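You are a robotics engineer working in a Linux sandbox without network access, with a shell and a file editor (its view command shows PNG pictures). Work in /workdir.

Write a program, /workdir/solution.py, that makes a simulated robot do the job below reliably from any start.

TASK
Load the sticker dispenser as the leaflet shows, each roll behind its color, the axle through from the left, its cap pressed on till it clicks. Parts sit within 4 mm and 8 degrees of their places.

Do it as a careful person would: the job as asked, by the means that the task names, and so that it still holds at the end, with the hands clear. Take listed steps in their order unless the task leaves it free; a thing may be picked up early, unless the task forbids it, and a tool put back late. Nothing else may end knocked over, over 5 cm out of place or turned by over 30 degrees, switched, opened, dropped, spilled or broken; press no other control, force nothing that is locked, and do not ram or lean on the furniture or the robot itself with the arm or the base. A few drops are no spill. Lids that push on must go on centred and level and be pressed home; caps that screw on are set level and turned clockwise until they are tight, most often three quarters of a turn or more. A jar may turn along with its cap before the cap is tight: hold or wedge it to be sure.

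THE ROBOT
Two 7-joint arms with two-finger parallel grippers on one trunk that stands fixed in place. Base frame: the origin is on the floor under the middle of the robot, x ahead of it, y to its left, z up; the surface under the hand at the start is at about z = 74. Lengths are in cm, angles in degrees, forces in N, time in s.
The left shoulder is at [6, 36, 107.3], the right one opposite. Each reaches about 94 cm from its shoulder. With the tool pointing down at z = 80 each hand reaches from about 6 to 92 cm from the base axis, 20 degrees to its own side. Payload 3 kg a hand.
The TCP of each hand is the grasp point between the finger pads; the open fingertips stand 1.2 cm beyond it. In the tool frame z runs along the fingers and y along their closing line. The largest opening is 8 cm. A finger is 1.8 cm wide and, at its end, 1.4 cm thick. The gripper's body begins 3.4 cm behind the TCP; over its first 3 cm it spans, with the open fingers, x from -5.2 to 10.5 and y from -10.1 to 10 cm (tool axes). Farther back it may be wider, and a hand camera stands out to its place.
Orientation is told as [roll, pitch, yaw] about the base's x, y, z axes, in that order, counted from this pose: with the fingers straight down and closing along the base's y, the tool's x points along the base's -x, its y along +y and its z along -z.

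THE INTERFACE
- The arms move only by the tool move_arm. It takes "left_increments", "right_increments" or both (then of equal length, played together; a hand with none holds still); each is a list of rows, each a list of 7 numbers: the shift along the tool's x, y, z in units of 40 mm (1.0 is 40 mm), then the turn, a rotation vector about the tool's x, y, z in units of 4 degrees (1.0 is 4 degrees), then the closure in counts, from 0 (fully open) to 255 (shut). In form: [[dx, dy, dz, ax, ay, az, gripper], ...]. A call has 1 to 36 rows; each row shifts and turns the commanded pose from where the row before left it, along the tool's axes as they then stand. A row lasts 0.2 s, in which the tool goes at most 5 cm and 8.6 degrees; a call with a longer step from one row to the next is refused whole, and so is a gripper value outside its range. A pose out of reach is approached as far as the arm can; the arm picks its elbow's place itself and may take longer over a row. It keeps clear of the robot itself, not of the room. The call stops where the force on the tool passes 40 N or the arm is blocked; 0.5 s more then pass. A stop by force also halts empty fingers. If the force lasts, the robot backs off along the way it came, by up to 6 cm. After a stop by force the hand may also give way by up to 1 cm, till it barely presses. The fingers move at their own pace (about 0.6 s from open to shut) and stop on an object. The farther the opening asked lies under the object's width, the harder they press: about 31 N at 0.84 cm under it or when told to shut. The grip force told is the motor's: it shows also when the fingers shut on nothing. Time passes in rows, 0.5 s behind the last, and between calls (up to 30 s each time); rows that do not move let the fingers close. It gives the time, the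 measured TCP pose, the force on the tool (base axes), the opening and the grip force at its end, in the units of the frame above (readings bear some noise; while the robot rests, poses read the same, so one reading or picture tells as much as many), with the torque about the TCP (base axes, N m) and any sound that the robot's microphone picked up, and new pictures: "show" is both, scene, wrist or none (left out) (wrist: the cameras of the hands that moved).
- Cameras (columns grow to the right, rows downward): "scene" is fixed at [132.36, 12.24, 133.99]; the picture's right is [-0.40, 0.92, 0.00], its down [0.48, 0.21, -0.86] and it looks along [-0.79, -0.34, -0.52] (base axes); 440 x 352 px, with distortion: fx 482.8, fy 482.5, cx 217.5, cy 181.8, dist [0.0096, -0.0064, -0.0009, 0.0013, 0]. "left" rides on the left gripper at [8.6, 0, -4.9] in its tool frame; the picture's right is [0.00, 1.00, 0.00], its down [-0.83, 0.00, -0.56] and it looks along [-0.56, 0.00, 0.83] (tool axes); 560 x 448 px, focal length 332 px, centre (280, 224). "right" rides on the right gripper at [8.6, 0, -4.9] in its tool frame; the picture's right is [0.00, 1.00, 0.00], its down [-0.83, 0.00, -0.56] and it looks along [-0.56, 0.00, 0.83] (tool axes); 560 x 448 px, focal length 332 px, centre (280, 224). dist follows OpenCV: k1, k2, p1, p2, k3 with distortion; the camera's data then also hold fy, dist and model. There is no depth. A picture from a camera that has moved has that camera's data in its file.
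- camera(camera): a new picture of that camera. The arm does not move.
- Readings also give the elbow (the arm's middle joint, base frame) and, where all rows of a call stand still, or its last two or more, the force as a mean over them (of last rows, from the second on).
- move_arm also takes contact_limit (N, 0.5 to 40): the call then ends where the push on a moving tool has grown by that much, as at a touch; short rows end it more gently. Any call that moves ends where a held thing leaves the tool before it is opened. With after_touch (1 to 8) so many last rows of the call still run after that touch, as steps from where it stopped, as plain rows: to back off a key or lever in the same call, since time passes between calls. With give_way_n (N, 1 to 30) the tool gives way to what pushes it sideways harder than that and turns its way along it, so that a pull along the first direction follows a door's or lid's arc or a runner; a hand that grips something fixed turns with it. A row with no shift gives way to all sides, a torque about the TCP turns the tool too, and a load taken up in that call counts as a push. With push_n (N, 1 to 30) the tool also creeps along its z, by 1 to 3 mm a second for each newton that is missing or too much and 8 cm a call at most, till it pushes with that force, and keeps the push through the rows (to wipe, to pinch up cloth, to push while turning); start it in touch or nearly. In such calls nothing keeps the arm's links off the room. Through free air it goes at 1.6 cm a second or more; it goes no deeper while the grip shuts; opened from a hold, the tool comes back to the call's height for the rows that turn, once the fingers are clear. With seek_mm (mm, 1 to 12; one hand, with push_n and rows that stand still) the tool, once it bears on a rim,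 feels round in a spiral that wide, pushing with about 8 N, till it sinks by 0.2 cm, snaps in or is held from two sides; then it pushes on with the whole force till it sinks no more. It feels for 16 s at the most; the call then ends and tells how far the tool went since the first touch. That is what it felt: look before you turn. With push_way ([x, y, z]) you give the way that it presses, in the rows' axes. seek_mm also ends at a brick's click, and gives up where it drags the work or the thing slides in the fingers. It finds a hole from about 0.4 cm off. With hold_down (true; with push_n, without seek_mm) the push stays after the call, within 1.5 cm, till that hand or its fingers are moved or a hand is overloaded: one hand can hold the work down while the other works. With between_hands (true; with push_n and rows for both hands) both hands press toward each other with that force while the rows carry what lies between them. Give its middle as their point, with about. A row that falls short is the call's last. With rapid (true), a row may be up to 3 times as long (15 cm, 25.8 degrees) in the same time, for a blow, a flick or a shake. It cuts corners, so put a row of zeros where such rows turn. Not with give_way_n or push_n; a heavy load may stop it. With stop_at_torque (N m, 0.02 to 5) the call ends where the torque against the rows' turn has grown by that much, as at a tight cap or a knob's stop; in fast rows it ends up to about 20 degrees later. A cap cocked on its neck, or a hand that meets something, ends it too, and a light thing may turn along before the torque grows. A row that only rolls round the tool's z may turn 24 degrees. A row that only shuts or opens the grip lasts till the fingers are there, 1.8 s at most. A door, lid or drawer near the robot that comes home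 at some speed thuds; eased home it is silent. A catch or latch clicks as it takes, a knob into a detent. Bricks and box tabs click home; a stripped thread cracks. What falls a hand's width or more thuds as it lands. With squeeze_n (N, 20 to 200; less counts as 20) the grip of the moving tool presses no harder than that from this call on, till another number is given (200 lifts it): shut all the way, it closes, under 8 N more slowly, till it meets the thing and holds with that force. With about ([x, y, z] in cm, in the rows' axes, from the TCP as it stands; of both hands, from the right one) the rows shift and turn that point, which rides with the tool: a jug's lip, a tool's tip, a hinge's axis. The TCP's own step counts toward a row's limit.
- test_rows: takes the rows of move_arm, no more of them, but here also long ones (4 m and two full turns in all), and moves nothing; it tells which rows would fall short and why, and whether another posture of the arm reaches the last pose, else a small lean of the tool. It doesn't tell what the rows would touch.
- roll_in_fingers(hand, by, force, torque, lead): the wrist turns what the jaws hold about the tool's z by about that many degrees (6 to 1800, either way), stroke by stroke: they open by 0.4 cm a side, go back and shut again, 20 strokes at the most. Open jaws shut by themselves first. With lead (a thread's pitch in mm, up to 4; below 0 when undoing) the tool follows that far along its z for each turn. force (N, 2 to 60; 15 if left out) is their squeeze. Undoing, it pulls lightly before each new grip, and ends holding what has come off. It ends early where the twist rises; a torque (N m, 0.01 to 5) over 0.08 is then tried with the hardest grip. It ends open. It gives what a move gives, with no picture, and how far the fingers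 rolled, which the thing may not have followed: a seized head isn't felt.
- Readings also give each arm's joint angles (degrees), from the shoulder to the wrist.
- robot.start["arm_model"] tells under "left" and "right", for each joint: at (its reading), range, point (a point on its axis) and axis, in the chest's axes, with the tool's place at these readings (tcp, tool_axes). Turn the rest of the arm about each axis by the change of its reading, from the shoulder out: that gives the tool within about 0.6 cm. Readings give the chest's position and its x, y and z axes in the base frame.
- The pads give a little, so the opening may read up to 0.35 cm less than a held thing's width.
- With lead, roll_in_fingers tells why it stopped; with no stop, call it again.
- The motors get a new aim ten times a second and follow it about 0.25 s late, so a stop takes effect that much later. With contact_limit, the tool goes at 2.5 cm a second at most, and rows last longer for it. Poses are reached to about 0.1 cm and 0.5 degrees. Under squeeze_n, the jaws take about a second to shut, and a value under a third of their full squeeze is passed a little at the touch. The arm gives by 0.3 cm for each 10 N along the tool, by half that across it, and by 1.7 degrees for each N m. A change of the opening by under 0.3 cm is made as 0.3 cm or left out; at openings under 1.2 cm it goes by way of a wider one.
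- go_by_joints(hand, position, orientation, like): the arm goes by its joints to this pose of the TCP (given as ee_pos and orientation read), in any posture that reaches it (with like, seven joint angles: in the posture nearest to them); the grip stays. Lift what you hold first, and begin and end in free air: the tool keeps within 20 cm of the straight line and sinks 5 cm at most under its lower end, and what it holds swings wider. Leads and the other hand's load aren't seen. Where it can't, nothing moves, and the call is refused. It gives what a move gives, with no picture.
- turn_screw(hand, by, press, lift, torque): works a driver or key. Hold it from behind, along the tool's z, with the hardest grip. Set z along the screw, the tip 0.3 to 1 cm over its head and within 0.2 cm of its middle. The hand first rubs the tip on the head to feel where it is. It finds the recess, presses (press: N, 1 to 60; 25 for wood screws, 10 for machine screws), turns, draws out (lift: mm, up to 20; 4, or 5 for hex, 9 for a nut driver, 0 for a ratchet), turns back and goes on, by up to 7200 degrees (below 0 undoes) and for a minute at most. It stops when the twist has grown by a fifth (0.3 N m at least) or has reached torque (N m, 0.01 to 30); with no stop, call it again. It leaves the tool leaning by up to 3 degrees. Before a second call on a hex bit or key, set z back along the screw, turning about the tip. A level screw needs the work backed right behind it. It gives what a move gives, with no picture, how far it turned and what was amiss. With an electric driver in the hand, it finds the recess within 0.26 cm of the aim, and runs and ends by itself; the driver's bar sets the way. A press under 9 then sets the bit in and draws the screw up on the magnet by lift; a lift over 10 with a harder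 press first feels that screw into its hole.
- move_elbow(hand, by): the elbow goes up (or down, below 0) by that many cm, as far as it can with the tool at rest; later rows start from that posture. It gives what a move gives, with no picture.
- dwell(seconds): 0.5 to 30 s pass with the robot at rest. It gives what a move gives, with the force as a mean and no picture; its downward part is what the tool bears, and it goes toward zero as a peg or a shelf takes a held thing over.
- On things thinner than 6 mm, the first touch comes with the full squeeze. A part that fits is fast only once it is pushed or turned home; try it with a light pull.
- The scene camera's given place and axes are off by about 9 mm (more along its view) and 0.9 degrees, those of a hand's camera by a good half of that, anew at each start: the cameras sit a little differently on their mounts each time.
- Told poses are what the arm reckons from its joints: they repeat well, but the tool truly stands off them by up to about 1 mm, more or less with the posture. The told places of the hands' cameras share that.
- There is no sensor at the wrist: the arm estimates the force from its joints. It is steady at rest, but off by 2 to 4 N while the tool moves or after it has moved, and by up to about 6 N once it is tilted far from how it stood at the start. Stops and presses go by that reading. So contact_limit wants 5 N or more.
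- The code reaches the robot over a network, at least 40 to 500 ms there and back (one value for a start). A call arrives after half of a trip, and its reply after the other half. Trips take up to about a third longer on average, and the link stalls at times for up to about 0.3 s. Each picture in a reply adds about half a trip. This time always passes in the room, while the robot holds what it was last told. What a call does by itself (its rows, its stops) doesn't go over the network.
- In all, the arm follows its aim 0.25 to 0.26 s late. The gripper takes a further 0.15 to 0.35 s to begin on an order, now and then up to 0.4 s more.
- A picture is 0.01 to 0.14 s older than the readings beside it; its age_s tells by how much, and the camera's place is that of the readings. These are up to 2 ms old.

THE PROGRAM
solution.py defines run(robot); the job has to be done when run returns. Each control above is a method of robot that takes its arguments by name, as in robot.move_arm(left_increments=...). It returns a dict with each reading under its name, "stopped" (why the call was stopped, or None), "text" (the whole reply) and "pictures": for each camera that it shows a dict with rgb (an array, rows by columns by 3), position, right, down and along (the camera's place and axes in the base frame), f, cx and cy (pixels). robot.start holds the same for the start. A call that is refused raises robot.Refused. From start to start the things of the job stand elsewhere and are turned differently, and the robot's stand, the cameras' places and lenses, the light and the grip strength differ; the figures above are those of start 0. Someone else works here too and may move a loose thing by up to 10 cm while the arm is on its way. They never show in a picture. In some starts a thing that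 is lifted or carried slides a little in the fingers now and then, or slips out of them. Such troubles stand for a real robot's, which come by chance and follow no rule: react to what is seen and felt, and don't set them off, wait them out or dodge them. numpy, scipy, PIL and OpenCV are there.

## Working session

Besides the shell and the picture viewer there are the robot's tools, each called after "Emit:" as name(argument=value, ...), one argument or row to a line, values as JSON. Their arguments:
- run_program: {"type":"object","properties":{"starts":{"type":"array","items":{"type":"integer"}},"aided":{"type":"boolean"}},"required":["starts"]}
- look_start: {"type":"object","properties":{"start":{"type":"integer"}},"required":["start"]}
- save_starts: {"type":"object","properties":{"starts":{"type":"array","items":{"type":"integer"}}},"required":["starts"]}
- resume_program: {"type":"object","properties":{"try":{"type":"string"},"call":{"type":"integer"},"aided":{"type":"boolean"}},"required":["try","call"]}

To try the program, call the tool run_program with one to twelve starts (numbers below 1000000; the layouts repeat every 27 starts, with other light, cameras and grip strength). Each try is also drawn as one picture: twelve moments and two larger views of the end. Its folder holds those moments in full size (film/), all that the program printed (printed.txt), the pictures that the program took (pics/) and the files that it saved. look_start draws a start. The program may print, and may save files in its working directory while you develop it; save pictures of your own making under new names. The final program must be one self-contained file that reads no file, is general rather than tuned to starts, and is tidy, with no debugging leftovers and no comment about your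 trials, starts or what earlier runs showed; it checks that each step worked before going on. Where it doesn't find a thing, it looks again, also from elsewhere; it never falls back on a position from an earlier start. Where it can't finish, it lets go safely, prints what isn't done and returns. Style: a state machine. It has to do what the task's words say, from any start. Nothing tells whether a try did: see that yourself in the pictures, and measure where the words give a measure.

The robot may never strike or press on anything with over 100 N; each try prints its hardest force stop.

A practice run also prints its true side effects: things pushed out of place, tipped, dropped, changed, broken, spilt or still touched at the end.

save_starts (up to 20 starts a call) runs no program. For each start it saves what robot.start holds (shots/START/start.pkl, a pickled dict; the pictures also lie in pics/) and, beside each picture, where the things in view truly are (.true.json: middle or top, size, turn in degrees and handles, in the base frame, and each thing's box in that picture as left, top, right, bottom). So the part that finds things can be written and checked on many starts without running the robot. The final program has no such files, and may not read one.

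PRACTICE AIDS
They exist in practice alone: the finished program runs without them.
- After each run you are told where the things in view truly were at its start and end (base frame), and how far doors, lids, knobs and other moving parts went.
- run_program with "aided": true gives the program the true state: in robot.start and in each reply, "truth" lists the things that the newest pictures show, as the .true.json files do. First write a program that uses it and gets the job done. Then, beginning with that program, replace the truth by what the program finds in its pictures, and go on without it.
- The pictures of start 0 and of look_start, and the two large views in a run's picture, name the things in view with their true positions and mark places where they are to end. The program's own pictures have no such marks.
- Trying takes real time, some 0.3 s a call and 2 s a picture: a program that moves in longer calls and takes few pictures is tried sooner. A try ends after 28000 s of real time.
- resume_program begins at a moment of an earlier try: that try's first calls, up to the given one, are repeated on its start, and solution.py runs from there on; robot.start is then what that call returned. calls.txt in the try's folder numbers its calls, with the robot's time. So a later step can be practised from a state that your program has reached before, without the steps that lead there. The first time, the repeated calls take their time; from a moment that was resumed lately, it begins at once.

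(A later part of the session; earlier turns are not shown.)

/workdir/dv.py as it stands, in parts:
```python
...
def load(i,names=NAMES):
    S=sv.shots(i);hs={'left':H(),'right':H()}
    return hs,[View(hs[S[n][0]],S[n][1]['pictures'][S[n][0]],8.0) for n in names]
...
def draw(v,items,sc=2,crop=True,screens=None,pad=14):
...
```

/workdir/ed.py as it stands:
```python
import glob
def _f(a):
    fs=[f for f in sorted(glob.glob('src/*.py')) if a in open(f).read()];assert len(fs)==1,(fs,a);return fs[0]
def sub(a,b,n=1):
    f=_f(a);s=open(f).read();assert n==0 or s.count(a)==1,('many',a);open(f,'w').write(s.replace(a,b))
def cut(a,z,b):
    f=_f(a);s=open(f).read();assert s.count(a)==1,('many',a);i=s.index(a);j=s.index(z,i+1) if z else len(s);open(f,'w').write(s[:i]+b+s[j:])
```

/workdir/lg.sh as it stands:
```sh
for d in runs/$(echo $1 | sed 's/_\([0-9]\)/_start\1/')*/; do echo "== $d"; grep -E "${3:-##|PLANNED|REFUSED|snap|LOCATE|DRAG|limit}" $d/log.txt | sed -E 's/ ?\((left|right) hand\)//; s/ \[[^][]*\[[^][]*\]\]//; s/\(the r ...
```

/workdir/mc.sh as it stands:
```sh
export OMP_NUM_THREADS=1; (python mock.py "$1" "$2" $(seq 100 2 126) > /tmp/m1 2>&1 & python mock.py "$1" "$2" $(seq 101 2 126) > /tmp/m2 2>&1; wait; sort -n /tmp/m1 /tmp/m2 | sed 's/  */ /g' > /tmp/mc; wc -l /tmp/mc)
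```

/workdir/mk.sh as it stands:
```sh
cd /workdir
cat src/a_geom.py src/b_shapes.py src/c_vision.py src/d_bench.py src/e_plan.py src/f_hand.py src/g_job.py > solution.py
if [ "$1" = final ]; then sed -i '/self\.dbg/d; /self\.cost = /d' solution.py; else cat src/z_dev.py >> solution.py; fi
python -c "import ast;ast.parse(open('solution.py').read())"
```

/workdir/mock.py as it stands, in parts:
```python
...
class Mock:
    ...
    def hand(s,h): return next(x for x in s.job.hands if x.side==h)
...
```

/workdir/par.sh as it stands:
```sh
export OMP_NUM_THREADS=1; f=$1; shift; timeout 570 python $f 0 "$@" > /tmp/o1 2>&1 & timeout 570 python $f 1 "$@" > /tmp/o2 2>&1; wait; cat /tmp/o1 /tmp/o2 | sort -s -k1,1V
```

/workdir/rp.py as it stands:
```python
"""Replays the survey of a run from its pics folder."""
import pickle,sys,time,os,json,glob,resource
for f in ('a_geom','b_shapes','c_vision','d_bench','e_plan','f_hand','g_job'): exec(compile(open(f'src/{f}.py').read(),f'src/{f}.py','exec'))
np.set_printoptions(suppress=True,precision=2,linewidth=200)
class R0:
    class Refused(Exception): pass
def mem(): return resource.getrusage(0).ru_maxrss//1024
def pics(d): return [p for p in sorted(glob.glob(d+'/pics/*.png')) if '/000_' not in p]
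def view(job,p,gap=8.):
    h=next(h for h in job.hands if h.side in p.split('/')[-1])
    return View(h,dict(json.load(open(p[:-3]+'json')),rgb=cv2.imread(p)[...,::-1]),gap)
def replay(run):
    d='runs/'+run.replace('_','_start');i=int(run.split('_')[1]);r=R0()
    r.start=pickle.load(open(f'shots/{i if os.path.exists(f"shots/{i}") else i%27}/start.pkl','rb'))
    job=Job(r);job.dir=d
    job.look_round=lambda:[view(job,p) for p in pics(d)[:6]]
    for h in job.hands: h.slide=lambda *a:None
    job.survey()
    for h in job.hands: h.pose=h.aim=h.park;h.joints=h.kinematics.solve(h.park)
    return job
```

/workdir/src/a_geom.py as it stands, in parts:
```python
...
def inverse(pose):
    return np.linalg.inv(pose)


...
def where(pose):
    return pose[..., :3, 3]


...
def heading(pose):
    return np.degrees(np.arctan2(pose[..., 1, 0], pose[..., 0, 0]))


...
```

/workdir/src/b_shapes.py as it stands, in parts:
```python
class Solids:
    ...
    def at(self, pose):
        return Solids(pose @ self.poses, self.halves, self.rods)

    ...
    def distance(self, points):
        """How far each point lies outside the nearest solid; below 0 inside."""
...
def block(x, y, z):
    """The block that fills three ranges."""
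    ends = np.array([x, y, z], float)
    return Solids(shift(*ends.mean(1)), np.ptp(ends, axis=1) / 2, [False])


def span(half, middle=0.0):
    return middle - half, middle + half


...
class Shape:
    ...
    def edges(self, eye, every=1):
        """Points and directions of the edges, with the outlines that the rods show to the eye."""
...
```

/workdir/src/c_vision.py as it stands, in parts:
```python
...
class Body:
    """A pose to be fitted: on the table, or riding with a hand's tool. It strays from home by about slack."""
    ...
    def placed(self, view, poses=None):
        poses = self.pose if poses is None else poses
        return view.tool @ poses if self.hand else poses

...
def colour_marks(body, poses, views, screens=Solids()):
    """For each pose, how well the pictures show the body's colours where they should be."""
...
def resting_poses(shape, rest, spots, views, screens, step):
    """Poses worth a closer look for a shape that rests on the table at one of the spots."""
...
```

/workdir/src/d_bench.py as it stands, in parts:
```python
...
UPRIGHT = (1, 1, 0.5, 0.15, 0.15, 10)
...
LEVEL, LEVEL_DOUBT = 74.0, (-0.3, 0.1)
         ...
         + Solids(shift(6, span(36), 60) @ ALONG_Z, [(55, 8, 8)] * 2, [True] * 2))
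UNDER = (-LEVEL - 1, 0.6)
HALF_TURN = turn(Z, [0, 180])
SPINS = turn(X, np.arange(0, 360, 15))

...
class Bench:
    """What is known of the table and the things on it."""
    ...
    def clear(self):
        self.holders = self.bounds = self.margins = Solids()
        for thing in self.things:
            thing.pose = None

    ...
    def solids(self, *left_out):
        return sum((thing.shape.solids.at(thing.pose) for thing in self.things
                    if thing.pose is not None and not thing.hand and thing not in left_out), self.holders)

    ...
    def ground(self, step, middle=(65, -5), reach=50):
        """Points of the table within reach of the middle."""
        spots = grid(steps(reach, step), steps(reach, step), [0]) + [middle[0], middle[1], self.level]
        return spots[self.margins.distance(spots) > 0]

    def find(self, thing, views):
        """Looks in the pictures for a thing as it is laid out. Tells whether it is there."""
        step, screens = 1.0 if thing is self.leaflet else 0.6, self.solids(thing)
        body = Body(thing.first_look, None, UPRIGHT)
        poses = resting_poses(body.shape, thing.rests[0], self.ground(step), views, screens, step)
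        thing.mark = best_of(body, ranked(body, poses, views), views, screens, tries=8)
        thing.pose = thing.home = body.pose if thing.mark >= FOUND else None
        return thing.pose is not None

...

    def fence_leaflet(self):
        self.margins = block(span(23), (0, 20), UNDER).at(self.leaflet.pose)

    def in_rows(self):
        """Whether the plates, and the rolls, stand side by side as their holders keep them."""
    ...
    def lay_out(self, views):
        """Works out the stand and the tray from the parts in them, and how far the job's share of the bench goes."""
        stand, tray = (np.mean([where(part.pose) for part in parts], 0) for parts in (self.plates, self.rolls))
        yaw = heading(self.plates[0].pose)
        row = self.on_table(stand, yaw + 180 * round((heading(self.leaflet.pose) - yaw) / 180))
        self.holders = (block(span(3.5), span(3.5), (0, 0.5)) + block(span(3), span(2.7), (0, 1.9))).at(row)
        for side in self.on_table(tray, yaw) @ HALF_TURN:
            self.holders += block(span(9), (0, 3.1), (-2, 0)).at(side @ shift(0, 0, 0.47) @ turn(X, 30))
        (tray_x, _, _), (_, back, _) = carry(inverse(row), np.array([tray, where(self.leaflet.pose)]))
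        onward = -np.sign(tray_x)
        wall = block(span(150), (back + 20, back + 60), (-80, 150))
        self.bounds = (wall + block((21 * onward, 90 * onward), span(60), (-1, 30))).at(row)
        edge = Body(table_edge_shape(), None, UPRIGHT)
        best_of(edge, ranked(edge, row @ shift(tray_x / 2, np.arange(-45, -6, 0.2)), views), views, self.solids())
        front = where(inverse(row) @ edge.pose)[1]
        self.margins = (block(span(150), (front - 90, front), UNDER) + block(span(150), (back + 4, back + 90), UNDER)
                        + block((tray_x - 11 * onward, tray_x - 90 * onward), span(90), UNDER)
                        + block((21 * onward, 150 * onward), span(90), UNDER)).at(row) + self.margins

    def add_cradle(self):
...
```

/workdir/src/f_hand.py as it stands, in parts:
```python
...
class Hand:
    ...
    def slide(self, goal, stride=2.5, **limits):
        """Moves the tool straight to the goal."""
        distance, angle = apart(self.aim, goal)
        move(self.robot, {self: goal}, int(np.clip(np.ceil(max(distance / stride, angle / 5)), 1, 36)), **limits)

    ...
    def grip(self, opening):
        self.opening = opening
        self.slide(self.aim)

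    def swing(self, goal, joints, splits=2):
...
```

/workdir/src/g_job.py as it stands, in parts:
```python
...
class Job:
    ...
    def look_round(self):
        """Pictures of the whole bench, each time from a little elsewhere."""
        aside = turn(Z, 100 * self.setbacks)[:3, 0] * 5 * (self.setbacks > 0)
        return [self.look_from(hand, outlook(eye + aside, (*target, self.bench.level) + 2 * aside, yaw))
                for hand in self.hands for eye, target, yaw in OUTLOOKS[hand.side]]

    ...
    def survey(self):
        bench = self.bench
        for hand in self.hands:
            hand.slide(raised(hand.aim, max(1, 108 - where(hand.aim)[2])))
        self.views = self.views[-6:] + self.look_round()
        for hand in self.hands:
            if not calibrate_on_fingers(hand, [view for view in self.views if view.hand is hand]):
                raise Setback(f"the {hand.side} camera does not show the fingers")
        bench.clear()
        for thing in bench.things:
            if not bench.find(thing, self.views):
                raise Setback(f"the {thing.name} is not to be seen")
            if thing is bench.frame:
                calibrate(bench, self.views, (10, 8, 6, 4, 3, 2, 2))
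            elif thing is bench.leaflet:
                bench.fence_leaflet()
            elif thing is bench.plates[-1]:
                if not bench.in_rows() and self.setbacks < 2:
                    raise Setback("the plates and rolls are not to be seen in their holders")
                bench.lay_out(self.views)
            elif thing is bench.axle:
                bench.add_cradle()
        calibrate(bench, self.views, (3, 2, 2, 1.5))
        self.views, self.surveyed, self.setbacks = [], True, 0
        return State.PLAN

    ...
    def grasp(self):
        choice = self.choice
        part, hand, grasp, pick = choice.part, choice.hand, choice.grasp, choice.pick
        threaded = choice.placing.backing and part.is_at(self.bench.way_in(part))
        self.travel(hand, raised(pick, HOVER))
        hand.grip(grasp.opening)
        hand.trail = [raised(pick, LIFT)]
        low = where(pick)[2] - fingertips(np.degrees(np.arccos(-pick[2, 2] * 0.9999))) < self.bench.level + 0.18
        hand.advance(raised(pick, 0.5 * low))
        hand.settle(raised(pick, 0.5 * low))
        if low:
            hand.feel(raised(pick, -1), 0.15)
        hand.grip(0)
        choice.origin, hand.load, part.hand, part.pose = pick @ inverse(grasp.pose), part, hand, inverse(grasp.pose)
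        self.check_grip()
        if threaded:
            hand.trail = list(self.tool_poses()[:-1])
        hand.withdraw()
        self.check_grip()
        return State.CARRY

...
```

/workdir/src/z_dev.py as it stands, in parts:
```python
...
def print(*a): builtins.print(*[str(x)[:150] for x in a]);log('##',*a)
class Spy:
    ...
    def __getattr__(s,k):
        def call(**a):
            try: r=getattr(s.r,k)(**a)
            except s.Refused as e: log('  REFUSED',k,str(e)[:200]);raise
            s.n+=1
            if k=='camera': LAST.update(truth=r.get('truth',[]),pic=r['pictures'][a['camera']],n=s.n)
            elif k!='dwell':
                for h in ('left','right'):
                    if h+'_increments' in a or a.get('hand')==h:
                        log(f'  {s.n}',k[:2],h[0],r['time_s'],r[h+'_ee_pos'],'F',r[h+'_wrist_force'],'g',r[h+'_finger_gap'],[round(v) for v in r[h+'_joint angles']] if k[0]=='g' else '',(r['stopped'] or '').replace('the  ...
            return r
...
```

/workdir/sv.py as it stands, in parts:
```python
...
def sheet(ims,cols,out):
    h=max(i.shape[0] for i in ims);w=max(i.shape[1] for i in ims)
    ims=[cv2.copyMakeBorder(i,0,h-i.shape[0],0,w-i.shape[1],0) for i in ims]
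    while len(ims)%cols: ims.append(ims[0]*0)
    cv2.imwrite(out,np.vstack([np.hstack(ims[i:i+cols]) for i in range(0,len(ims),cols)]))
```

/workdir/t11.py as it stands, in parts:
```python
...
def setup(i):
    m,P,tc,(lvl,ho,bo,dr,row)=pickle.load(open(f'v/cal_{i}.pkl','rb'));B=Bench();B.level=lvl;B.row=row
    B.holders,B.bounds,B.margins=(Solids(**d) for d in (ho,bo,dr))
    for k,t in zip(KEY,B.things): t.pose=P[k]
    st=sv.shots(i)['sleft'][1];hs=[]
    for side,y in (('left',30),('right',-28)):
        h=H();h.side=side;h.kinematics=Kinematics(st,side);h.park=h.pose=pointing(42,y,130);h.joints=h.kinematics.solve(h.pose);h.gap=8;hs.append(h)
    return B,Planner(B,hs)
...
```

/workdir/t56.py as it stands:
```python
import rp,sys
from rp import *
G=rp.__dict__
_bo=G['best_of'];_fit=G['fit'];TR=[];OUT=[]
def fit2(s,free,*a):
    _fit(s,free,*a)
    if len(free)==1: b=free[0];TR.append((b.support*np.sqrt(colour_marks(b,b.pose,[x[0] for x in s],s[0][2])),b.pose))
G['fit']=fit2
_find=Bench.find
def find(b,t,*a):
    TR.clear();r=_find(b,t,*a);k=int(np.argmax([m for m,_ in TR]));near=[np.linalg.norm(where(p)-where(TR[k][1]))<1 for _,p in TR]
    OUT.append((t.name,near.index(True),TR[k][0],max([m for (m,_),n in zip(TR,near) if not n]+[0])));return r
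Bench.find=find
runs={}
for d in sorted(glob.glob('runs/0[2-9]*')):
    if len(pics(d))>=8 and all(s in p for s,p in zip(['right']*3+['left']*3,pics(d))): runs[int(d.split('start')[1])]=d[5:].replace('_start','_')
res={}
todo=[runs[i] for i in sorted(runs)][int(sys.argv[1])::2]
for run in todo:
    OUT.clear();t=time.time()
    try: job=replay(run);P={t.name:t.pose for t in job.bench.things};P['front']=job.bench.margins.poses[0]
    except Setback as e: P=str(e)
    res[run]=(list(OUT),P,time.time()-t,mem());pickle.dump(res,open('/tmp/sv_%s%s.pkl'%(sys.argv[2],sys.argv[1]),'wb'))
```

```bash
cd /workdir; grep -E "^##.*limit" runs/0[2-4]*/log.txt | sed -E 's/runs.//; s/_start/_/; s/.log.txt:## Setback in//; s/stopped in//; s/the force on the tool passed its limit//; s/\(the readings.*//' | cut -c1-90; cat runs/040_start427/calls.txt | sed -n 205,216p
```

```text
025_155 RELEASE: stopped (left hand):  at 88 N 
028_161 DRAG:  row 8 (left hand):  at 46 N 
029_164 GRASP:  row 18 (right hand):  at 40 N 
029_164 GRASP:  row 18 (right hand):  at 40 N 
029_164 GRASP:  row 3 (right hand):  at 46 N 
030_173 DRAG:  row 11 (right hand):  at 44 N 
030_173 GRASP:  row 1 (right hand):  at 40 N 
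034_417 GRASP:  row 1 (right hand):  at 40 N 
037_414 RELEASE:  row 1 (right hand):  at 41 N 
037_427 DRAG:  row 20 (left hand):  at 40 N 
037_435 DRAG:  row 18 (right hand):  at 40 N 
040_427 GRASP:  row 1 (left hand):  at 40 N 
040_443 DRAG:  row 4 (right hand):  at 40 N 
205 364.2 s move_arm
206 368.6 s move_arm
207 369.5 s move_arm
208 370.5 s move_arm
209 371.4 s move_arm
210 372.6 s move_arm
211 374.0 s move_arm
212 376.1 s move_arm
213 377.3 s move_arm
214 381.5 s go_by_joints
215 382.8 s dwell
216 384.8 s go_by_joints
```

```bash
cd /workdir; cat > q.py <<'E'
from ed import *
sub('''        self.opening = opening
        self.slide(self.aim)
''','''        """Opens or shuts the fingers. If a jolt of theirs stops the call, the order is given once more."""
        self.opening = opening
        try:
            self.slide(self.aim)
        except Setback:
            self.slide(self.aim)
''')
sub('''        hand.grip(0)
        choice.origin, hand.load, part.hand, part.pose = pick @ inverse(grasp.pose), part, hand, inverse(grasp.pose)
''','''        choice.origin, hand.load, part.hand, part.pose = pick @ inverse(grasp.pose), part, hand, inverse(grasp.pose)
        hand.grip(0)
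''')
sub('''            hand.grip(0)
            try:
                for pose in onward:''','''            try:
                hand.grip(0)
                for pose in onward:''')
E
python q.py; sh lg.sh 040_445 170 '##|PLANNED.*plate|LOCATE'; grep -B32 -A3 "## Setback in INSERT" runs/040_start445/log.txt | cut -c1-150 | head -60
```

```text
== runs/040_start445/
PLANNED left plate right 4 [73.91 -3.85 80.8 ] -> [ 58.37 -18.57 74. ] -15 0s
## CARRY: stopped: the held thing left the tool
LOCATE 3 left plate 4 0.60 err [0.03 0.01 0.04] yaw -2.2 tilt 71.7/71 [74.21 -9.27 75.45]
LOCATE 4 left plate 4 0.61 err [-0.03 0.01 0.01] yaw -1.7 tilt -71.3/71 [74.19 -9.3 75.43]
PLANNED left plate right 4 [69.4 -4. 80.8] -> [ 58.37 -18.57 74. ] -15 0s
## INSERT: the left plate does not go in
## SLID left plate 0.76 11 err [-0. -0.02 -0.01] yaw 0.5 tilt -11.3/11 PRIOR err [ 0.71 -0.02 -0.28] yaw 0.4 tilt -0.0/11
PLANNED right plate right turn[0] 0 [74.04 -7.35 77.46] -> [ 78. -15. 74.] -120 1s
PLANNED right plate right 0 [ 78. -14.87 80.2 ] -> [ 58.3 -18.6 74. ] -15 0s
## GRASP: stopped in row 4: the held thing left the tool
LOCATE 28 yellow roll 4 0.54 err [-0.02 -0.02 -0.1 ] yaw -1.5 tilt 0.0/89 [ 40.82 -12.98 77.7 ]
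## The dispenser is loaded.
  107 mo r 199.4 [56.66, -16.69, 83.71] F [0.6, -0.7, -0.3] g 7.0   
  108 mo r 200.2 [56.56, -16.76, 83.7] F [0.6, -0.9, -0.7] g 7.0   
  109 mo r 201.6 [56.58, -16.71, 82.81] F [0.3, -0.3, 1.1] g 7.0  row 4 (right hand): TOUCH, as far along as the tool got 
  110 mo r 202.6 [56.5, -16.75, 83.67] F [0.8, 0.0, 0.1] g 7.0   
  111 mo r 203.4 [56.86, -16.75, 83.53] F [-0.3, 0.8, 1.0] g 7.0   
  112 mo r 204.2 [56.86, -16.78, 83.62] F [0.1, 0.0, -0.2] g 7.0   
  113 mo r 205.6 [56.91, -16.76, 82.95] F [0.4, -0.7, 1.3] g 7.0  row 4 (right hand): TOUCH, as far along as the tool got 
  114 mo r 206.6 [56.83, -16.78, 83.71] F [0.5, -0.4, -0.1] g 7.0   
  115 mo r 207.4 [56.67, -16.91, 83.72] F [0.3, 0.0, 1.0] g 7.0   
  116 mo r 208.9 [56.67, -16.88, 82.74] F [2.2, 0.1, 1.1] g 7.0  row 5 (right hand): TOUCH, as far along as the tool got 
  117 mo r 209.9 [56.65, -16.91, 83.56] F [1.1, -0.1, -1.2] g 7.0   
  118 mo r 210.7 [56.71, -16.62, 83.55] F [0.7, -0.5, -0.9] g 7.0   
  119 mo r 212.3 [56.76, -16.6, 82.72] F [0.9, 0.0, -0.6] g 7.0  row 5 (right hand): TOUCH, as far along as the tool got 
  120 mo r 213.3 [56.74, -16.61, 83.45] F [0.7, 0.0, -0.8] g 7.0   
  121 mo r 214.1 [56.45, -16.92, 83.58] F [0.3, 1.3, -1.1] g 7.0   
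  122 mo r 214.9 [56.52, -16.88, 83.52] F [0.1, 1.1, -0.5] g 7.0   
  123 mo r 215.7 [56.45, -16.9, 83.51] F [0.0, 0.5, 0.3] g 7.0   
  124 mo r 217.3 [56.48, -16.91, 82.69] F [0.1, -0.4, -0.6] g 7.0  row 5 (right hand): TOUCH, as far along as the tool got 
  125 mo r 218.3 [56.46, -16.86, 83.5] F [-0.5, -0.5, -0.4] g 7.0   
  126 mo r 219.1 [56.9, -16.61, 83.43] F [-0.3, -0.7, -0.4] g 7.0   
  127 mo r 219.9 [56.99, -16.6, 83.58] F [-0.5, -1.3, -0.8] g 7.0   
  128 mo r 220.7 [56.99, -16.59, 83.44] F [-0.4, -1.2, -0.5] g 7.0   
  129 mo r 222.3 [57.05, -16.58, 82.65] F [0.5, -0.8, 0.5] g 7.0  row 5 (right hand): TOUCH, as far along as the tool got 
  130 mo r 223.2 [56.85, -16.59, 83.4] F [0.0, -0.5, 0.7] g 7.0   
  131 mo r 224.0 [56.88, -16.99, 83.57] F [0.2, -0.3, 0.6] g 7.0   
  132 mo r 224.8 [56.79, -16.99, 83.38] F [0.7, 0.4, -0.4] g 7.0   
  133 mo r 225.6 [56.86, -17.0, 83.46] F [0.8, 0.2, -1.0] g 7.0   
  134 mo r 227.2 [56.94, -16.99, 82.62] F [0.3, -1.1, 0.6] g 7.0  row 5 (right hand): TOUCH, as far along as the tool got 
  135 mo r 228.2 [56.85, -16.98, 83.44] F [-0.1, -1.0, 0.7] g 7.0   
  136 mo r 229.0 [56.59, -16.55, 83.42] F [0.0, -0.7, 0.3] g 7.0   
  137 mo r 230.6 [56.63, -16.53, 82.59] F [-0.2, -0.8, 0.5] g 7.0  row 5 (right hand): TOUCH, as far along as the tool got 
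  138 mo r 231.6 [56.51, -16.48, 83.4] F [0.3, -0.1, -0.1] g 7.0   
## Setback in INSERT: the left plate does not go in
RECOVER
  139 mo r 232.4 [56.51, -16.47, 83.39] F [0.4, -0.2, -0.2] g 7.0   
  140 mo r 233.2 [56.66, -16.7, 83.7] F [0.7, -0.2, 0.6] g 7.0   
```

```bash
cd /workdir; sh lg.sh 040_451 170 '##|PLANNED.*axle|LOCATE'; grep -B12 -A8 "## Setback in THREAD" runs/040_start451/log.txt | cut -c1-150 | head -40
```

```text
== runs/040_start451/
## APPROACH: the frame is not where it should be
LOCATE 1 frame 4 0.62 err [ 0.02 -0.03 0. ] yaw -0.4 tilt 0.0/0 [ 72.01 -21.94 74. ]
PLANNED axle left 1 [62.9 -7.86 76.31] -> [42.91 -2.14 73.99] -89 0s
## APPROACH: the axle is not where it should be
LOCATE 35 axle 4 0.41 err [-0.06 0.25 -0. ] yaw 1.9 tilt -2.7/93 [ 49.04 -20.9 74.8 ]
LOCATE 36 axle 4 0.51 err [-0.04 0.13 -0.32] yaw 1.6 tilt 0.7/93 [ 49.09 -20.84 75.09]
PLANNED axle right turn[] 0 [ 48.54 -20.01 75.7 ] -> [ 60. -18. 74.] -30 1s
LOCATE 38 axle 4 0.48 err [-0.1 -0.05 -0.32] yaw 0.7 tilt -5.3/93 [ 59.97 -18.12 74.49]
PLANNED axle left turn[] 0 [ 60.23 -20.04 75.27] -> [ 60. -18. 74.] -90 1s
LOCATE 40 axle 4 0.49 err [-0.12 -0.49 0.12] yaw 3.1 tilt -6.2/93 [ 60.23 -18.65 74.31]
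PLANNED axle left 3 [ 53.35 -19.72 75.45] -> [42.91 -2.14 73.99] -89 0s
## THREAD: the axle is not in the fingers
LOCATE 44 axle 4 0.52 err [ 0.17 0.05 -0.02] yaw -31.7 tilt 48.2/42 [43.68 3.25 80.5 ]
PLANNED axle left turn[] 0 [43.7 6.7 77.54] -> [ 63. -18. 74.] 90 1s
LOCATE 46 axle 4 0.51 err [-0.08 -0.16 -0. ] yaw -1.0 tilt -2.7/93 [ 66.52 -17.66 74.8 ]
PLANNED axle left 1 [ 59.5 -17.54 75.51] -> [43.02 -2.17 73.99] -89 0s
## APPROACH: the cap is not where it should be
LOCATE 54 cap 4 0.49 err [-0. 0.01 -0.01] yaw -5.6 tilt 90.0/0 [ 47.9 -23.51 75. ]
## The dispenser is loaded.
  327 mo l 581.1 [43.89, 13.41, 78.42] F [0.3, -0.2, -0.1] g 2.1   
  328 mo l 581.9 [43.9, 13.56, 78.4] F [0.7, -0.8, 0.4] g 2.1   
  329 mo l 586.1 [44.01, 5.91, 78.58] F [-0.8, 0.9, 4.0] g 2.1  row 17 (left hand): TOUCH, as far along as the tool got 
  330 mo l 587.1 [44.03, 5.91, 78.44] F [-0.4, 0.2, 2.5] g 3.4   
  331 mo l 588.0 [44.35, 6.01, 78.45] F [-1.0, 1.3, 2.3] g 3.4   
  332 mo l 588.8 [44.34, 5.98, 78.47] F [-0.8, 1.3, 2.4] g 3.4   
  333 mo l 589.6 [44.22, 5.91, 78.39] F [-1.2, 1.2, 2.1] g 3.4   
  334 mo l 591.0 [44.24, 5.96, 78.43] F [-2.0, 1.9, 3.6] g 1.0   
  335 mo l 591.9 [44.26, 6.54, 78.27] F [-0.5, -1.2, 2.4] g 1.0   
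  336 mo l 592.7 [44.36, 6.61, 78.5] F [-0.8, -1.2, 1.1] g 1.0   
  337 mo l 593.6 [44.27, 6.56, 78.36] F [0.0, -0.1, 1.9] g 1.0   
  338 mo l 594.8 [44.29, 6.02, 78.4] F [-0.5, 0.3, 1.1] g 1.0  row 3 (left hand): TOUCH, as far along as the tool got 
## Setback in THREAD: the axle is not in the fingers
RECOVER
  339 mo l 595.6 [44.28, 6.02, 78.4] F [-0.7, -0.1, 0.8] g 1.0   
  340 mo l 596.8 [44.33, 5.97, 78.41] F [-1.4, 0.5, 1.6] g 1.0  row 3 (left hand): TOUCH, as far along as the tool got 
  341 mo l 598.0 [44.32, 6.01, 78.43] F [-1.2, 1.0, 1.6] g 3.8   
  342 mo r 599.0 [44.63, -11.88, 78.53] F [-1.3, 1.8, -3.0] g 3.0   
  343 mo r 600.9 [44.6, -11.94, 87.5] F [0.4, -0.9, -1.4] g 3.0   
  344 go r 603.8 [42.01, -28.09, 129.99] F [-0.3, 0.6, -1.3] g 3.0 [12, -31, 0, 116, 0, 96, 12]  
  346 mo l 607.2 [44.25, 5.99, 89.98] F [0.1, 0.2, -0.3] g 3.8   
```

```bash
cd /workdir; cat t21.py; sleep 420; pgrep -f t56.py; cat /tmp/o1 /tmp/o2; python - <<'E'
import pickle,glob
print([len(pickle.load(open(f,'rb'))) for f in glob.glob('/tmp/sv_a?.pkl')])
E
```

```text
from rc import *
import re
def cases(runs,maxper=3):
    out=[];seen=collections.Counter()
    for run in runs:
        for r in recs(run):
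            if 'middle' not in r: continue
            T=[x for v in r['views'] for x in v['truth'] if WORD[r['name']] in x['name']]
            key=(r['dir'],r['name'],r['reach']>30,str(sorted({str(x['centre']) for x in T})))
            near=T and min(np.linalg.norm((x['centre'][:2]-np.array(r['middle'])[:2])) for x in T)<r['reach']
            seen[key,bool(near)]+=1
            if seen[key,bool(near)]<=maxper: out.append(r)
    return out
if __name__=='__main__':
  for r in cases(sys.argv[3:],int(sys.argv[2]))[int(sys.argv[1])::2]:
    if not re.search(os.environ.get('ONLY',''),r['name']): continue
    B,t,V=restore(r);t.pose=None;t0=time.time()
    m=B.locate(t,V,r.get('last',shift(*r['middle'][:2],80)),B.ground(.6,r['middle'],r['reach']))
    print(r['id'],t.name,len(V),r['reach'],'%.0fs %.2f'%(time.time()-t0,m),str(B.dbg).replace('np.float64(','').replace(')',''),'e%.1f'%np.linalg.norm(err(t,V)[0]),t.pose[2,:3],flush=True)
13653
13654
[38, 37]
```

```bash
cd /workdir; while pgrep -f t56.py >/dev/null; do sleep 5; done; cat > t57.py <<'E'
import pickle,glob,sys,collections,numpy as np
R={}
for f in glob.glob('/tmp/sv_%s?.pkl'%sys.argv[1]): R.update(pickle.load(open(f,'rb')))
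print(len(R),'time',np.mean([r[2] for r in R.values()]),'mem',max(r[3] for r in R.values()),[(k,r[1]) for k,r in R.items() if isinstance(r[1],str)])
D=collections.defaultdict(list)
for k,r in R.items():
    for n,i,m,rv in r[0]: D[n].append((i,m,rv,k))
for n,L in D.items():
    print(n,'ranks',sorted(collections.Counter(x[0] for x in L).items()),'low',[('%.2f'%x[1],x[3]) for x in sorted(L,key=lambda x:x[1])[:2]],'margin',[('%.2f/%.2f'%x[1:3],x[3]) for x in sorted(L,key=lambda x:x[1]-x[2])[:2]])
# agreement between starts of one layout
G=collections.defaultdict(list)
for k,r in R.items():
    if not isinstance(r[1],str): G[int(k.split('_')[1])%27].append((k,r[1]))
for l,L in sorted(G.items()):
    for n in L[0][1]:
        f=(lambda P:(P['left plate']+P['right plate'])[:3,3]/2) if 'plate' in n else (lambda P:P[n][:3,3])
        p=np.array([f(P) for _,P in L]);d=np.linalg.norm(p-np.median(p,0),axis=1)
        for (k,_),e in zip(L,d):
            if e>(1.5 if n in('leaflet','front') else .6): print('OFF',l,k,n,round(e,1),len(L))
E
python t57.py a
```

```text
110 time 11.396808873523366 mem 334 []
frame ranks [(0, 110)] low [('0.29', '036_429'), ('0.30', '040_451')] margin [('0.34/0.29', '020_125'), ('0.30/0.24', '040_451')]
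leaflet ranks [(0, 110)] low [('0.43', '025_150'), ('0.43', '020_125')] margin [('0.52/0.43', '037_437'), ('0.44/0.34', '025_158')]
green roll ranks [(0, 110)] low [('0.33', '031_179'), ('0.39', '025_152')] margin [('0.46/0.35', '031_180'), ('0.42/0.30', '037_436')]
yellow roll ranks [(0, 110)] low [('0.45', '023_147'), ('0.45', '031_179')] margin [('0.45/0.32', '023_147'), ('0.45/0.32', '033_409')]
red roll ranks [(0, 110)] low [('0.42', '036_428'), ('0.43', '025_156')] margin [('0.44/0.33', '023_147'), ('0.47/0.33', '025_154')]
left plate ranks [(0, 50), (1, 58), (2, 1), (4, 1)] low [('0.49', '031_180'), ('0.50', '023_147')] margin [('0.67/0.67', '025_158'), ('0.60/0.60', '025_155')]
right plate ranks [(0, 110)] low [('0.49', '031_180'), ('0.51', '029_164')] margin [('0.51/0.38', '029_164'), ('0.49/0.35', '031_180')]
axle ranks [(0, 108), (3, 1), (5, 1)] low [('0.39', '040_446'), ('0.39', '034_419')] margin [('0.44/0.44', '034_413'), ('0.52/0.51', '023_140')]
cap ranks [(0, 110)] low [('0.43', '028_162'), ('0.44', '025_157')] margin [('0.43/0.00', '028_162'), ('0.44/0.00', '025_157')]
guide bar ranks [(0, 110)] low [('0.53', '034_412'), ('0.53', '023_142')] margin [('0.58/0.51', '040_450'), ('0.58/0.50', '040_451')]
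OFF 5 023_140 axle 33.5 6
OFF 8 034_413 axle 1.1 5
```

```bash
cd /workdir; cat > t58.py <<'E'
import rp,sys,dv
from rp import *
G=rp.__dict__;_fit=G['fit'];TR=[]
def fit2(s,free,*a):
    _fit(s,free,*a)
    if len(free)==1: b=free[0];TR.append((b.support,colour_marks(b,b.pose,[x[0] for x in s],s[0][2]),b.pose,sum(v.edges(b.shape,b.placed(v),sc)[3].sum() for v,_,sc in s)))
G['fit']=fit2
_find=Bench.find
def find(b,t,*a):
    TR.clear();r=_find(b,t,*a)
    if t.name==sys.argv[1]:
        for s,c,p,n in TR: print('  %.2f sup %.2f col %.2f n %d'%(s*c**.5,s,c,n),where(p),round(heading(p)))
    return r
Bench.find=find
ims=[]
for run in sys.argv[2:]:
    print(run);job=replay(run);B=job.bench;t=next(t for t in B.things if t.name==sys.argv[1]);print(where(t.pose))
    ims+=[cv2.resize(dv.draw(v,[(t.shape,t.pose,B.solids(t))],sc=1,crop=False),(420,336)) for v in job.look_round() if v.edges(t.shape,t.pose,B.solids(t))[3].sum()>5][:4]
dv.sheet(ims,4,'v/a.png')
E
python t58.py axle 023_140 034_413
```

```text
023_140
  0.51 sup 0.61 col 0.68 n 364 [67.34 -8.69 76.07] 176
  0.19 sup 0.47 col 0.16 n 338 [68.9  -8.44 76.43] 177
  0.41 sup 0.60 col 0.47 n 368 [66.39 -8.69 76.28] 177
  0.31 sup 0.47 col 0.43 n 363 [67.2  -9.05 76.08] 173
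  0.43 sup 0.57 col 0.57 n 363 [67.28 -9.08 76.14] 179
  0.48 sup 0.66 col 0.53 n 72 [ 86.61 -36.7   76.19] 176
  0.52 sup 0.72 col 0.51 n 81 [ 85.96 -36.79  75.8 ] 176
  0.37 sup 0.52 col 0.49 n 93 [ 84.43 -36.46  76.03] 165
[ 85.97 -36.72  76.28]
034_413
  0.44 sup 0.56 col 0.62 n 371 [59.36 -5.02 76.18] -173
  0.41 sup 0.53 col 0.59 n 369 [59.34 -4.45 76.2 ] -178
  0.27 sup 0.39 col 0.47 n 369 [60.42 -4.51 76.31] -178
  0.44 sup 0.59 col 0.56 n 369 [58.3  -4.86 76.36] -175
  0.27 sup 0.43 col 0.40 n 368 [59.31 -5.   76.08] 177
  0.26 sup 0.40 col 0.40 n 371 [59.3  -4.45 76.32] -168
  0.26 sup 0.43 col 0.35 n 370 [59.31 -4.46 76.04] 174
  0.15 sup 0.24 col 0.36 n 68 [ 79.28 -28.93  76.41] 60
[58.26 -4.86 76.28]
```

View /workdir/v/a.png

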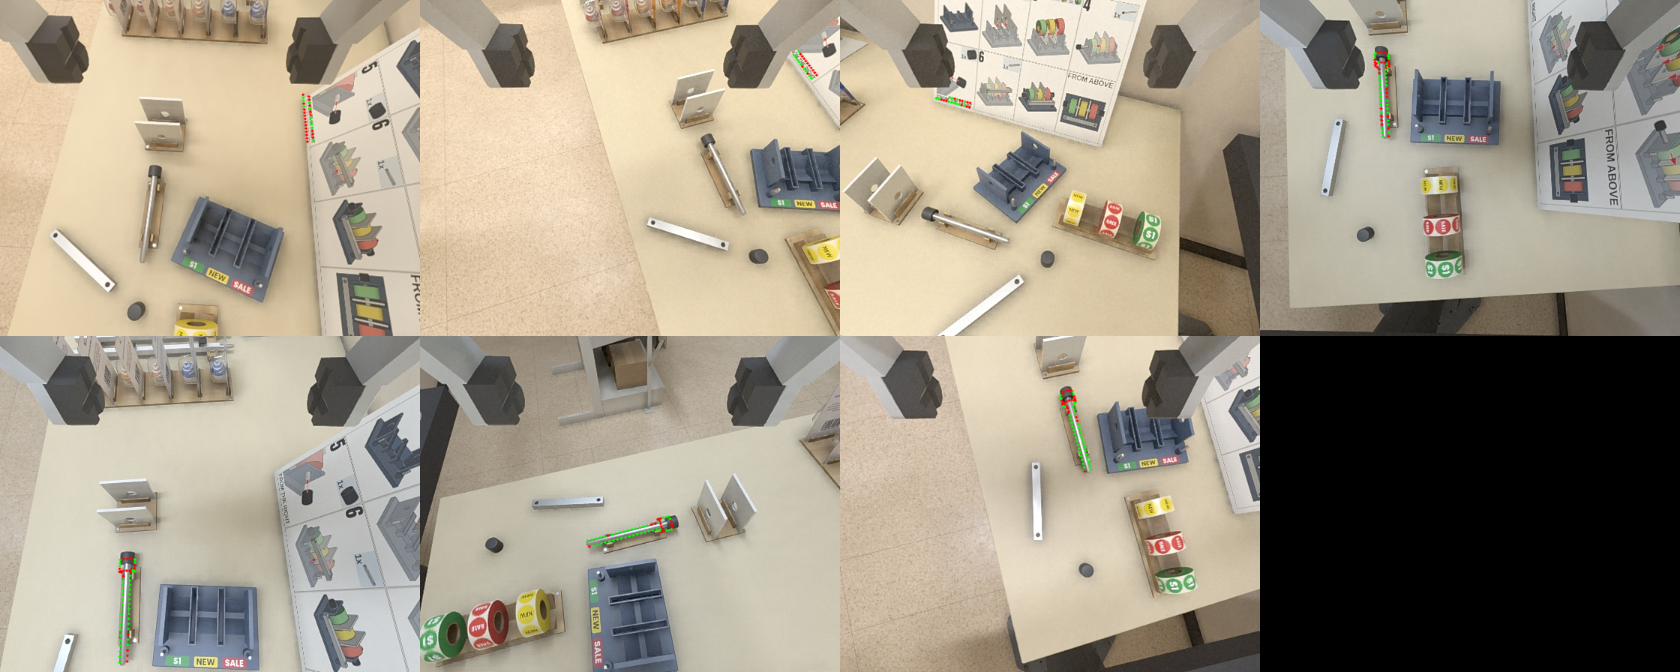

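```bash
cd /workdir; cat > t59.py <<'E'
from t11 import *
D=collections.defaultdict(list)
for i in range(100,127):
    B,PL=setup(i)
    for t in B.parts+[B.frame]:
        p=where(t.pose)*[1,1,0];D[t.name].append((B.margins.distance(p),block(span(23),(0,20),UNDER).at(B.leaflet.pose).distance(p)))
for n,L in D.items(): print(n,np.min(L,0))
E
python t59.py
```

```text
left plate [47.58 20.13]
right plate [47.58 19.93]
green roll [43.89 11.54]
yellow roll [46.56 10.67]
red roll [44.98 11.55]
axle [47.29 19.98]
cap [44.46  5.72]
guide bar [44.1   6.54]
frame [45.57  8.76]
```

```bash
cd /workdir; cat > q.py <<'E'
from ed import *
sub('''    def fence_leaflet(self):
        self.margins = block(span(23), (0, 20), UNDER).at(self.leaflet.pose)

''','')
sub('''.at(row) + self.margins
''','''.at(row)
        self.margins += LEAFLET_GROUND.at(self.leaflet.pose)
''')
sub('''UNDER = (-LEVEL - 1, 0.6)
''','''UNDER = (-LEVEL - 1, 0.6)
LEAFLET_GROUND = block(span(22), (0, 20), UNDER)
''')
sub('''            elif thing is bench.leaflet:
                bench.fence_leaflet()
''','')
sub('''        body = Body(thing.first_look, None, UPRIGHT)
        poses = resting_poses(body.shape, thing.rests[0], self.ground(step), views, screens, step)
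''','''        body, spots = Body(thing.first_look, None, UPRIGHT), self.ground(step)
        if self.leaflet.pose is not None:
            spots = spots[LEAFLET_GROUND.at(self.leaflet.pose).distance(spots) > 3]
        poses = resting_poses(body.shape, thing.rests[0], spots, views, screens, step)
''')
sub('screens, tries=8)','screens, tries=6)')
E
python q.py; python t58.py axle 023_140 040_446; python t58.py "guide bar" 040_450 040_451;  python t58.py "frame" 020_125 040_451
```

```text
023_140
  0.51 sup 0.61 col 0.68 n 364 [67.34 -8.69 76.07] 176
  0.19 sup 0.47 col 0.16 n 338 [68.9  -8.44 76.43] 177
  0.41 sup 0.60 col 0.47 n 368 [66.39 -8.69 76.28] 177
  0.31 sup 0.47 col 0.43 n 363 [67.2  -9.05 76.08] 173
  0.43 sup 0.57 col 0.57 n 363 [67.28 -9.08 76.14] 179
  0.36 sup 0.54 col 0.45 n 363 [67.28 -9.18 76.14] -180
[67.31 -8.72 76.28]
040_446
  0.38 sup 0.50 col 0.59 n 370 [59.32 -7.42 76.32] 177
  0.39 sup 0.52 col 0.56 n 370 [59.34 -8.   76.23] -178
  0.27 sup 0.46 col 0.34 n 370 [58.29 -7.52 76.05] 178
  0.28 sup 0.40 col 0.50 n 370 [60.07 -7.98 76.23] -178
  0.29 sup 0.43 col 0.45 n 368 [59.29 -7.8  76.23] 174
  0.15 sup 0.43 col 0.12 n 370 [61.05 -7.31 76.54] 179
[59.34 -8.   76.28]
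040_450
  0.56 sup 0.67 col 0.68 n 444 [68.   12.36 74.02] 78
  0.53 sup 0.65 col 0.68 n 427 [68.14 12.94 73.96] -102
  0.56 sup 0.67 col 0.68 n 443 [68.   12.37 74.06] 78
  0.57 sup 0.70 col 0.67 n 451 [67.97 12.19 74.  ] -102
  0.51 sup 0.63 col 0.67 n 411 [68.21 13.35 74.  ] 78
  0.50 sup 0.59 col 0.71 n 468 [67.84 11.53 73.98] 78
[67.98 12.19 74.7 ]
040_451
  0.58 sup 0.70 col 0.69 n 568 [57.17  5.27 74.81] 16
  0.50 sup 0.60 col 0.68 n 550 [56.08  4.96 74.83] 16
  0.55 sup 0.66 col 0.68 n 556 [56.55  5.09 74.82] -164
  0.52 sup 0.63 col 0.69 n 568 [57.77  5.44 74.82] -164
  0.47 sup 0.57 col 0.68 n 565 [58.22  5.57 74.81] 16
  0.55 sup 0.66 col 0.68 n 556 [56.55  5.09 74.82] -164
[57.14  5.31 74.7 ]
020_125
  0.34 sup 0.49 col 0.50 n 2328 [78.94 -5.94 73.63] 43
  0.29 sup 0.39 col 0.55 n 2317 [78.58 -6.57 74.44] 46
  0.29 sup 0.42 col 0.49 n 2273 [79.13 -6.32 74.04] 39
  0.34 sup 0.48 col 0.49 n 2315 [78.96 -5.85 73.8 ] 44
  0.24 sup 0.38 col 0.42 n 2332 [78.67 -6.25 74.33] 50
  0.31 sup 0.45 col 0.47 n 2278 [79.63 -6.51 73.83] 43
[78.92 -5.88 74.  ]
040_451
  0.30 sup 0.43 col 0.49 n 3039 [ 66.92 -19.47  73.8 ] -6
  0.30 sup 0.41 col 0.53 n 3020 [ 67.1  -19.41  74.11] -7
  0.24 sup 0.40 col 0.35 n 2925 [ 66.77 -20.79  73.74] -7
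  0.21 sup 0.34 col 0.39 n 2981 [ 66.87 -19.88  74.09] -2
  0.20 sup 0.35 col 0.34 n 2906 [ 67.1  -20.63  74.09] -8
  0.21 sup 0.32 col 0.41 n 3061 [ 66.98 -19.15  73.79] -3
[ 66.99 -19.75  74.  ]
```

```bash
cd /workdir; sed -i 's/ONLY.,..)/ONLY'"'"','"''"')/' t21.py; sh par.sh t21.py 1 036 037 038 040_start44 040_start45 | awk '{print}' | sed -E 's/ \[[^][]*\[[^][]*\]\]//' | cut -c1-75 | paste - - | column -t -s$'\t' | cut -c1-160
```

```text
bash: column: command not found
```

```bash
cd /workdir; cat /tmp/o1 /tmp/o2 | sort -s -k1,1V | sed -E 's/ \[[^][]*\[[^][]*\]\]//; s/ \[.*//' | paste - - - | cut -c1-160
```

```text
036_414:45 guide bar 4 16 4s 0.67 e0.0	036_414:46 guide bar 4 16 4s 0.66 e0.1	036_427:3 left plate 4 16 4s 0.74 e0.0
036_427:25 red roll 4 16 4s 0.59 e0.0	036_427:44 guide bar 4 16 4s 0.56 e0.1	036_428:1 frame 4 16 6s 0.56 e0.1
036_428:3 frame 4 16 6s 0.56 e0.1	036_428:17 green roll 4 16 4s 0.44 e0.1	036_428:40 cap 4 16 3s 0.47 enan
036_431:3 left plate 4 16 4s 0.56 e0.1	036_431:37 cap 4 16 4s 0.42 e0.1	037_414:1 frame 4 16 5s 0.72 e0.0
037_414:53 guide bar 4 16 4s 0.68 e0.1	037_414:54 guide bar 4 16 4s 0.67 e0.1	037_427:3 left plate 4 16 4s 0.72 e0.0
037_427:55 guide bar 4 16 5s 0.42 e0.1	037_427:58 guide bar 4 16 5s 0.54 e0.1	037_427:59 guide bar 4 16 5s 0.49 e0.1
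037_427:60 guide bar 4 16 4s 0.53 e0.1	037_434:47 guide bar 4 16 4s 0.61 e0.1	037_435:39 cap 4 16 4s 0.61 e0.1
037_435:55 guide bar 4 16 4s 0.52 e0.0	037_435:56 guide bar 4 16 4s 0.50 e0.0	037_435:57 guide bar 4 16 4s 0.50 e0.1
037_435:58 guide bar 4 16 4s 0.51 e0.1	037_435:60 guide bar 4 16 4s 0.50 e0.0	037_437:1 frame 4 16 9s 0.54 e0.1
037_437:55 guide bar 4 16 7s 0.56 e0.1	037_437:56 guide bar 4 16 6s 0.57 e0.2	037_437:57 guide bar 4 16 6s 0.60 e0.1
038_427:0 frame 4 16 6s 0.68 e0.0	038_427:2 frame 4 16 6s 0.67 e0.0	038_427:6 left plate 4 16 4s 0.72 e0.0
038_427:58 guide bar 4 16 4s 0.48 e0.1	038_427:59 guide bar 4 16 5s 0.49 e0.1	038_427:62 guide bar 4 16 5s 0.49 e0.1
038_427:64 guide bar 4 16 5s 0.49 e0.1	038_435:0 frame 4 16 6s 0.73 e0.1	038_435:41 cap 4 16 3s 0.63 enan
038_438:0 frame 4 16 5s 0.53 e0.0	038_439:0 frame 4 16 5s 0.73 e0.1	038_439:40 cap 4 16 3s 0.62 e0.1
038_440:0 frame 4 16 6s 0.60 e0.0	038_440:4 left plate 4 16 4s 0.60 e0.1	038_440:12 right plate 4 16 4s 0.62 e0.1
038_440:58 guide bar 4 16 4s 0.26 e0.3	038_440:59 guide bar 6 50 5s 0.33 e1.8	038_440:61 guide bar 4 16 4s 0.56 e0.0
038_441:0 frame 4 16 5s 0.64 e0.1	038_441:41 cap 4 16 3s 0.59 e0.1	040_442:1 frame 4 16 5s 0.60 e0.1
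040_442:41 cap 4 16 3s 0.45 e0.2	040_442:43 cap 4 16 3s 0.47 e0.1	040_445:3 left plate 4 16 4s 0.60 e0.1
040_445:28 yellow roll 4 16 4s 0.54 e0.1	040_447:39 cap 4 16 3s 0.47 e0.2	040_447:41 cap 4 16 4s 0.52 e0.2
040_448:9 right plate 4 16 4s 0.68 e0.1	040_451:1 frame 4 16 5s 0.62 e0.0	040_451:35 axle 4 16 5s 0.43 e0.8
040_451:38 axle 4 16 4s 0.56 e0.1	040_451:40 axle 4 16 5s 0.52 e0.4	040_451:44 axle 4 16 5s 0.52 e0.2
040_451:46 axle 4 16 4s 0.52 e0.4	040_451:54 cap 4 16 4s 0.49 e0.0	
```

```bash
cd /workdir; sh mk.sh final; awk 'length>120' solution.py; python -m pyflakes solution.py 2>/dev/null; wc -l solution.py; sh mc.sh none "[0]" 2>&1 | cut -c1-100 | tail -30
```

```text
1985 solution.py
27 /tmp/mc
```

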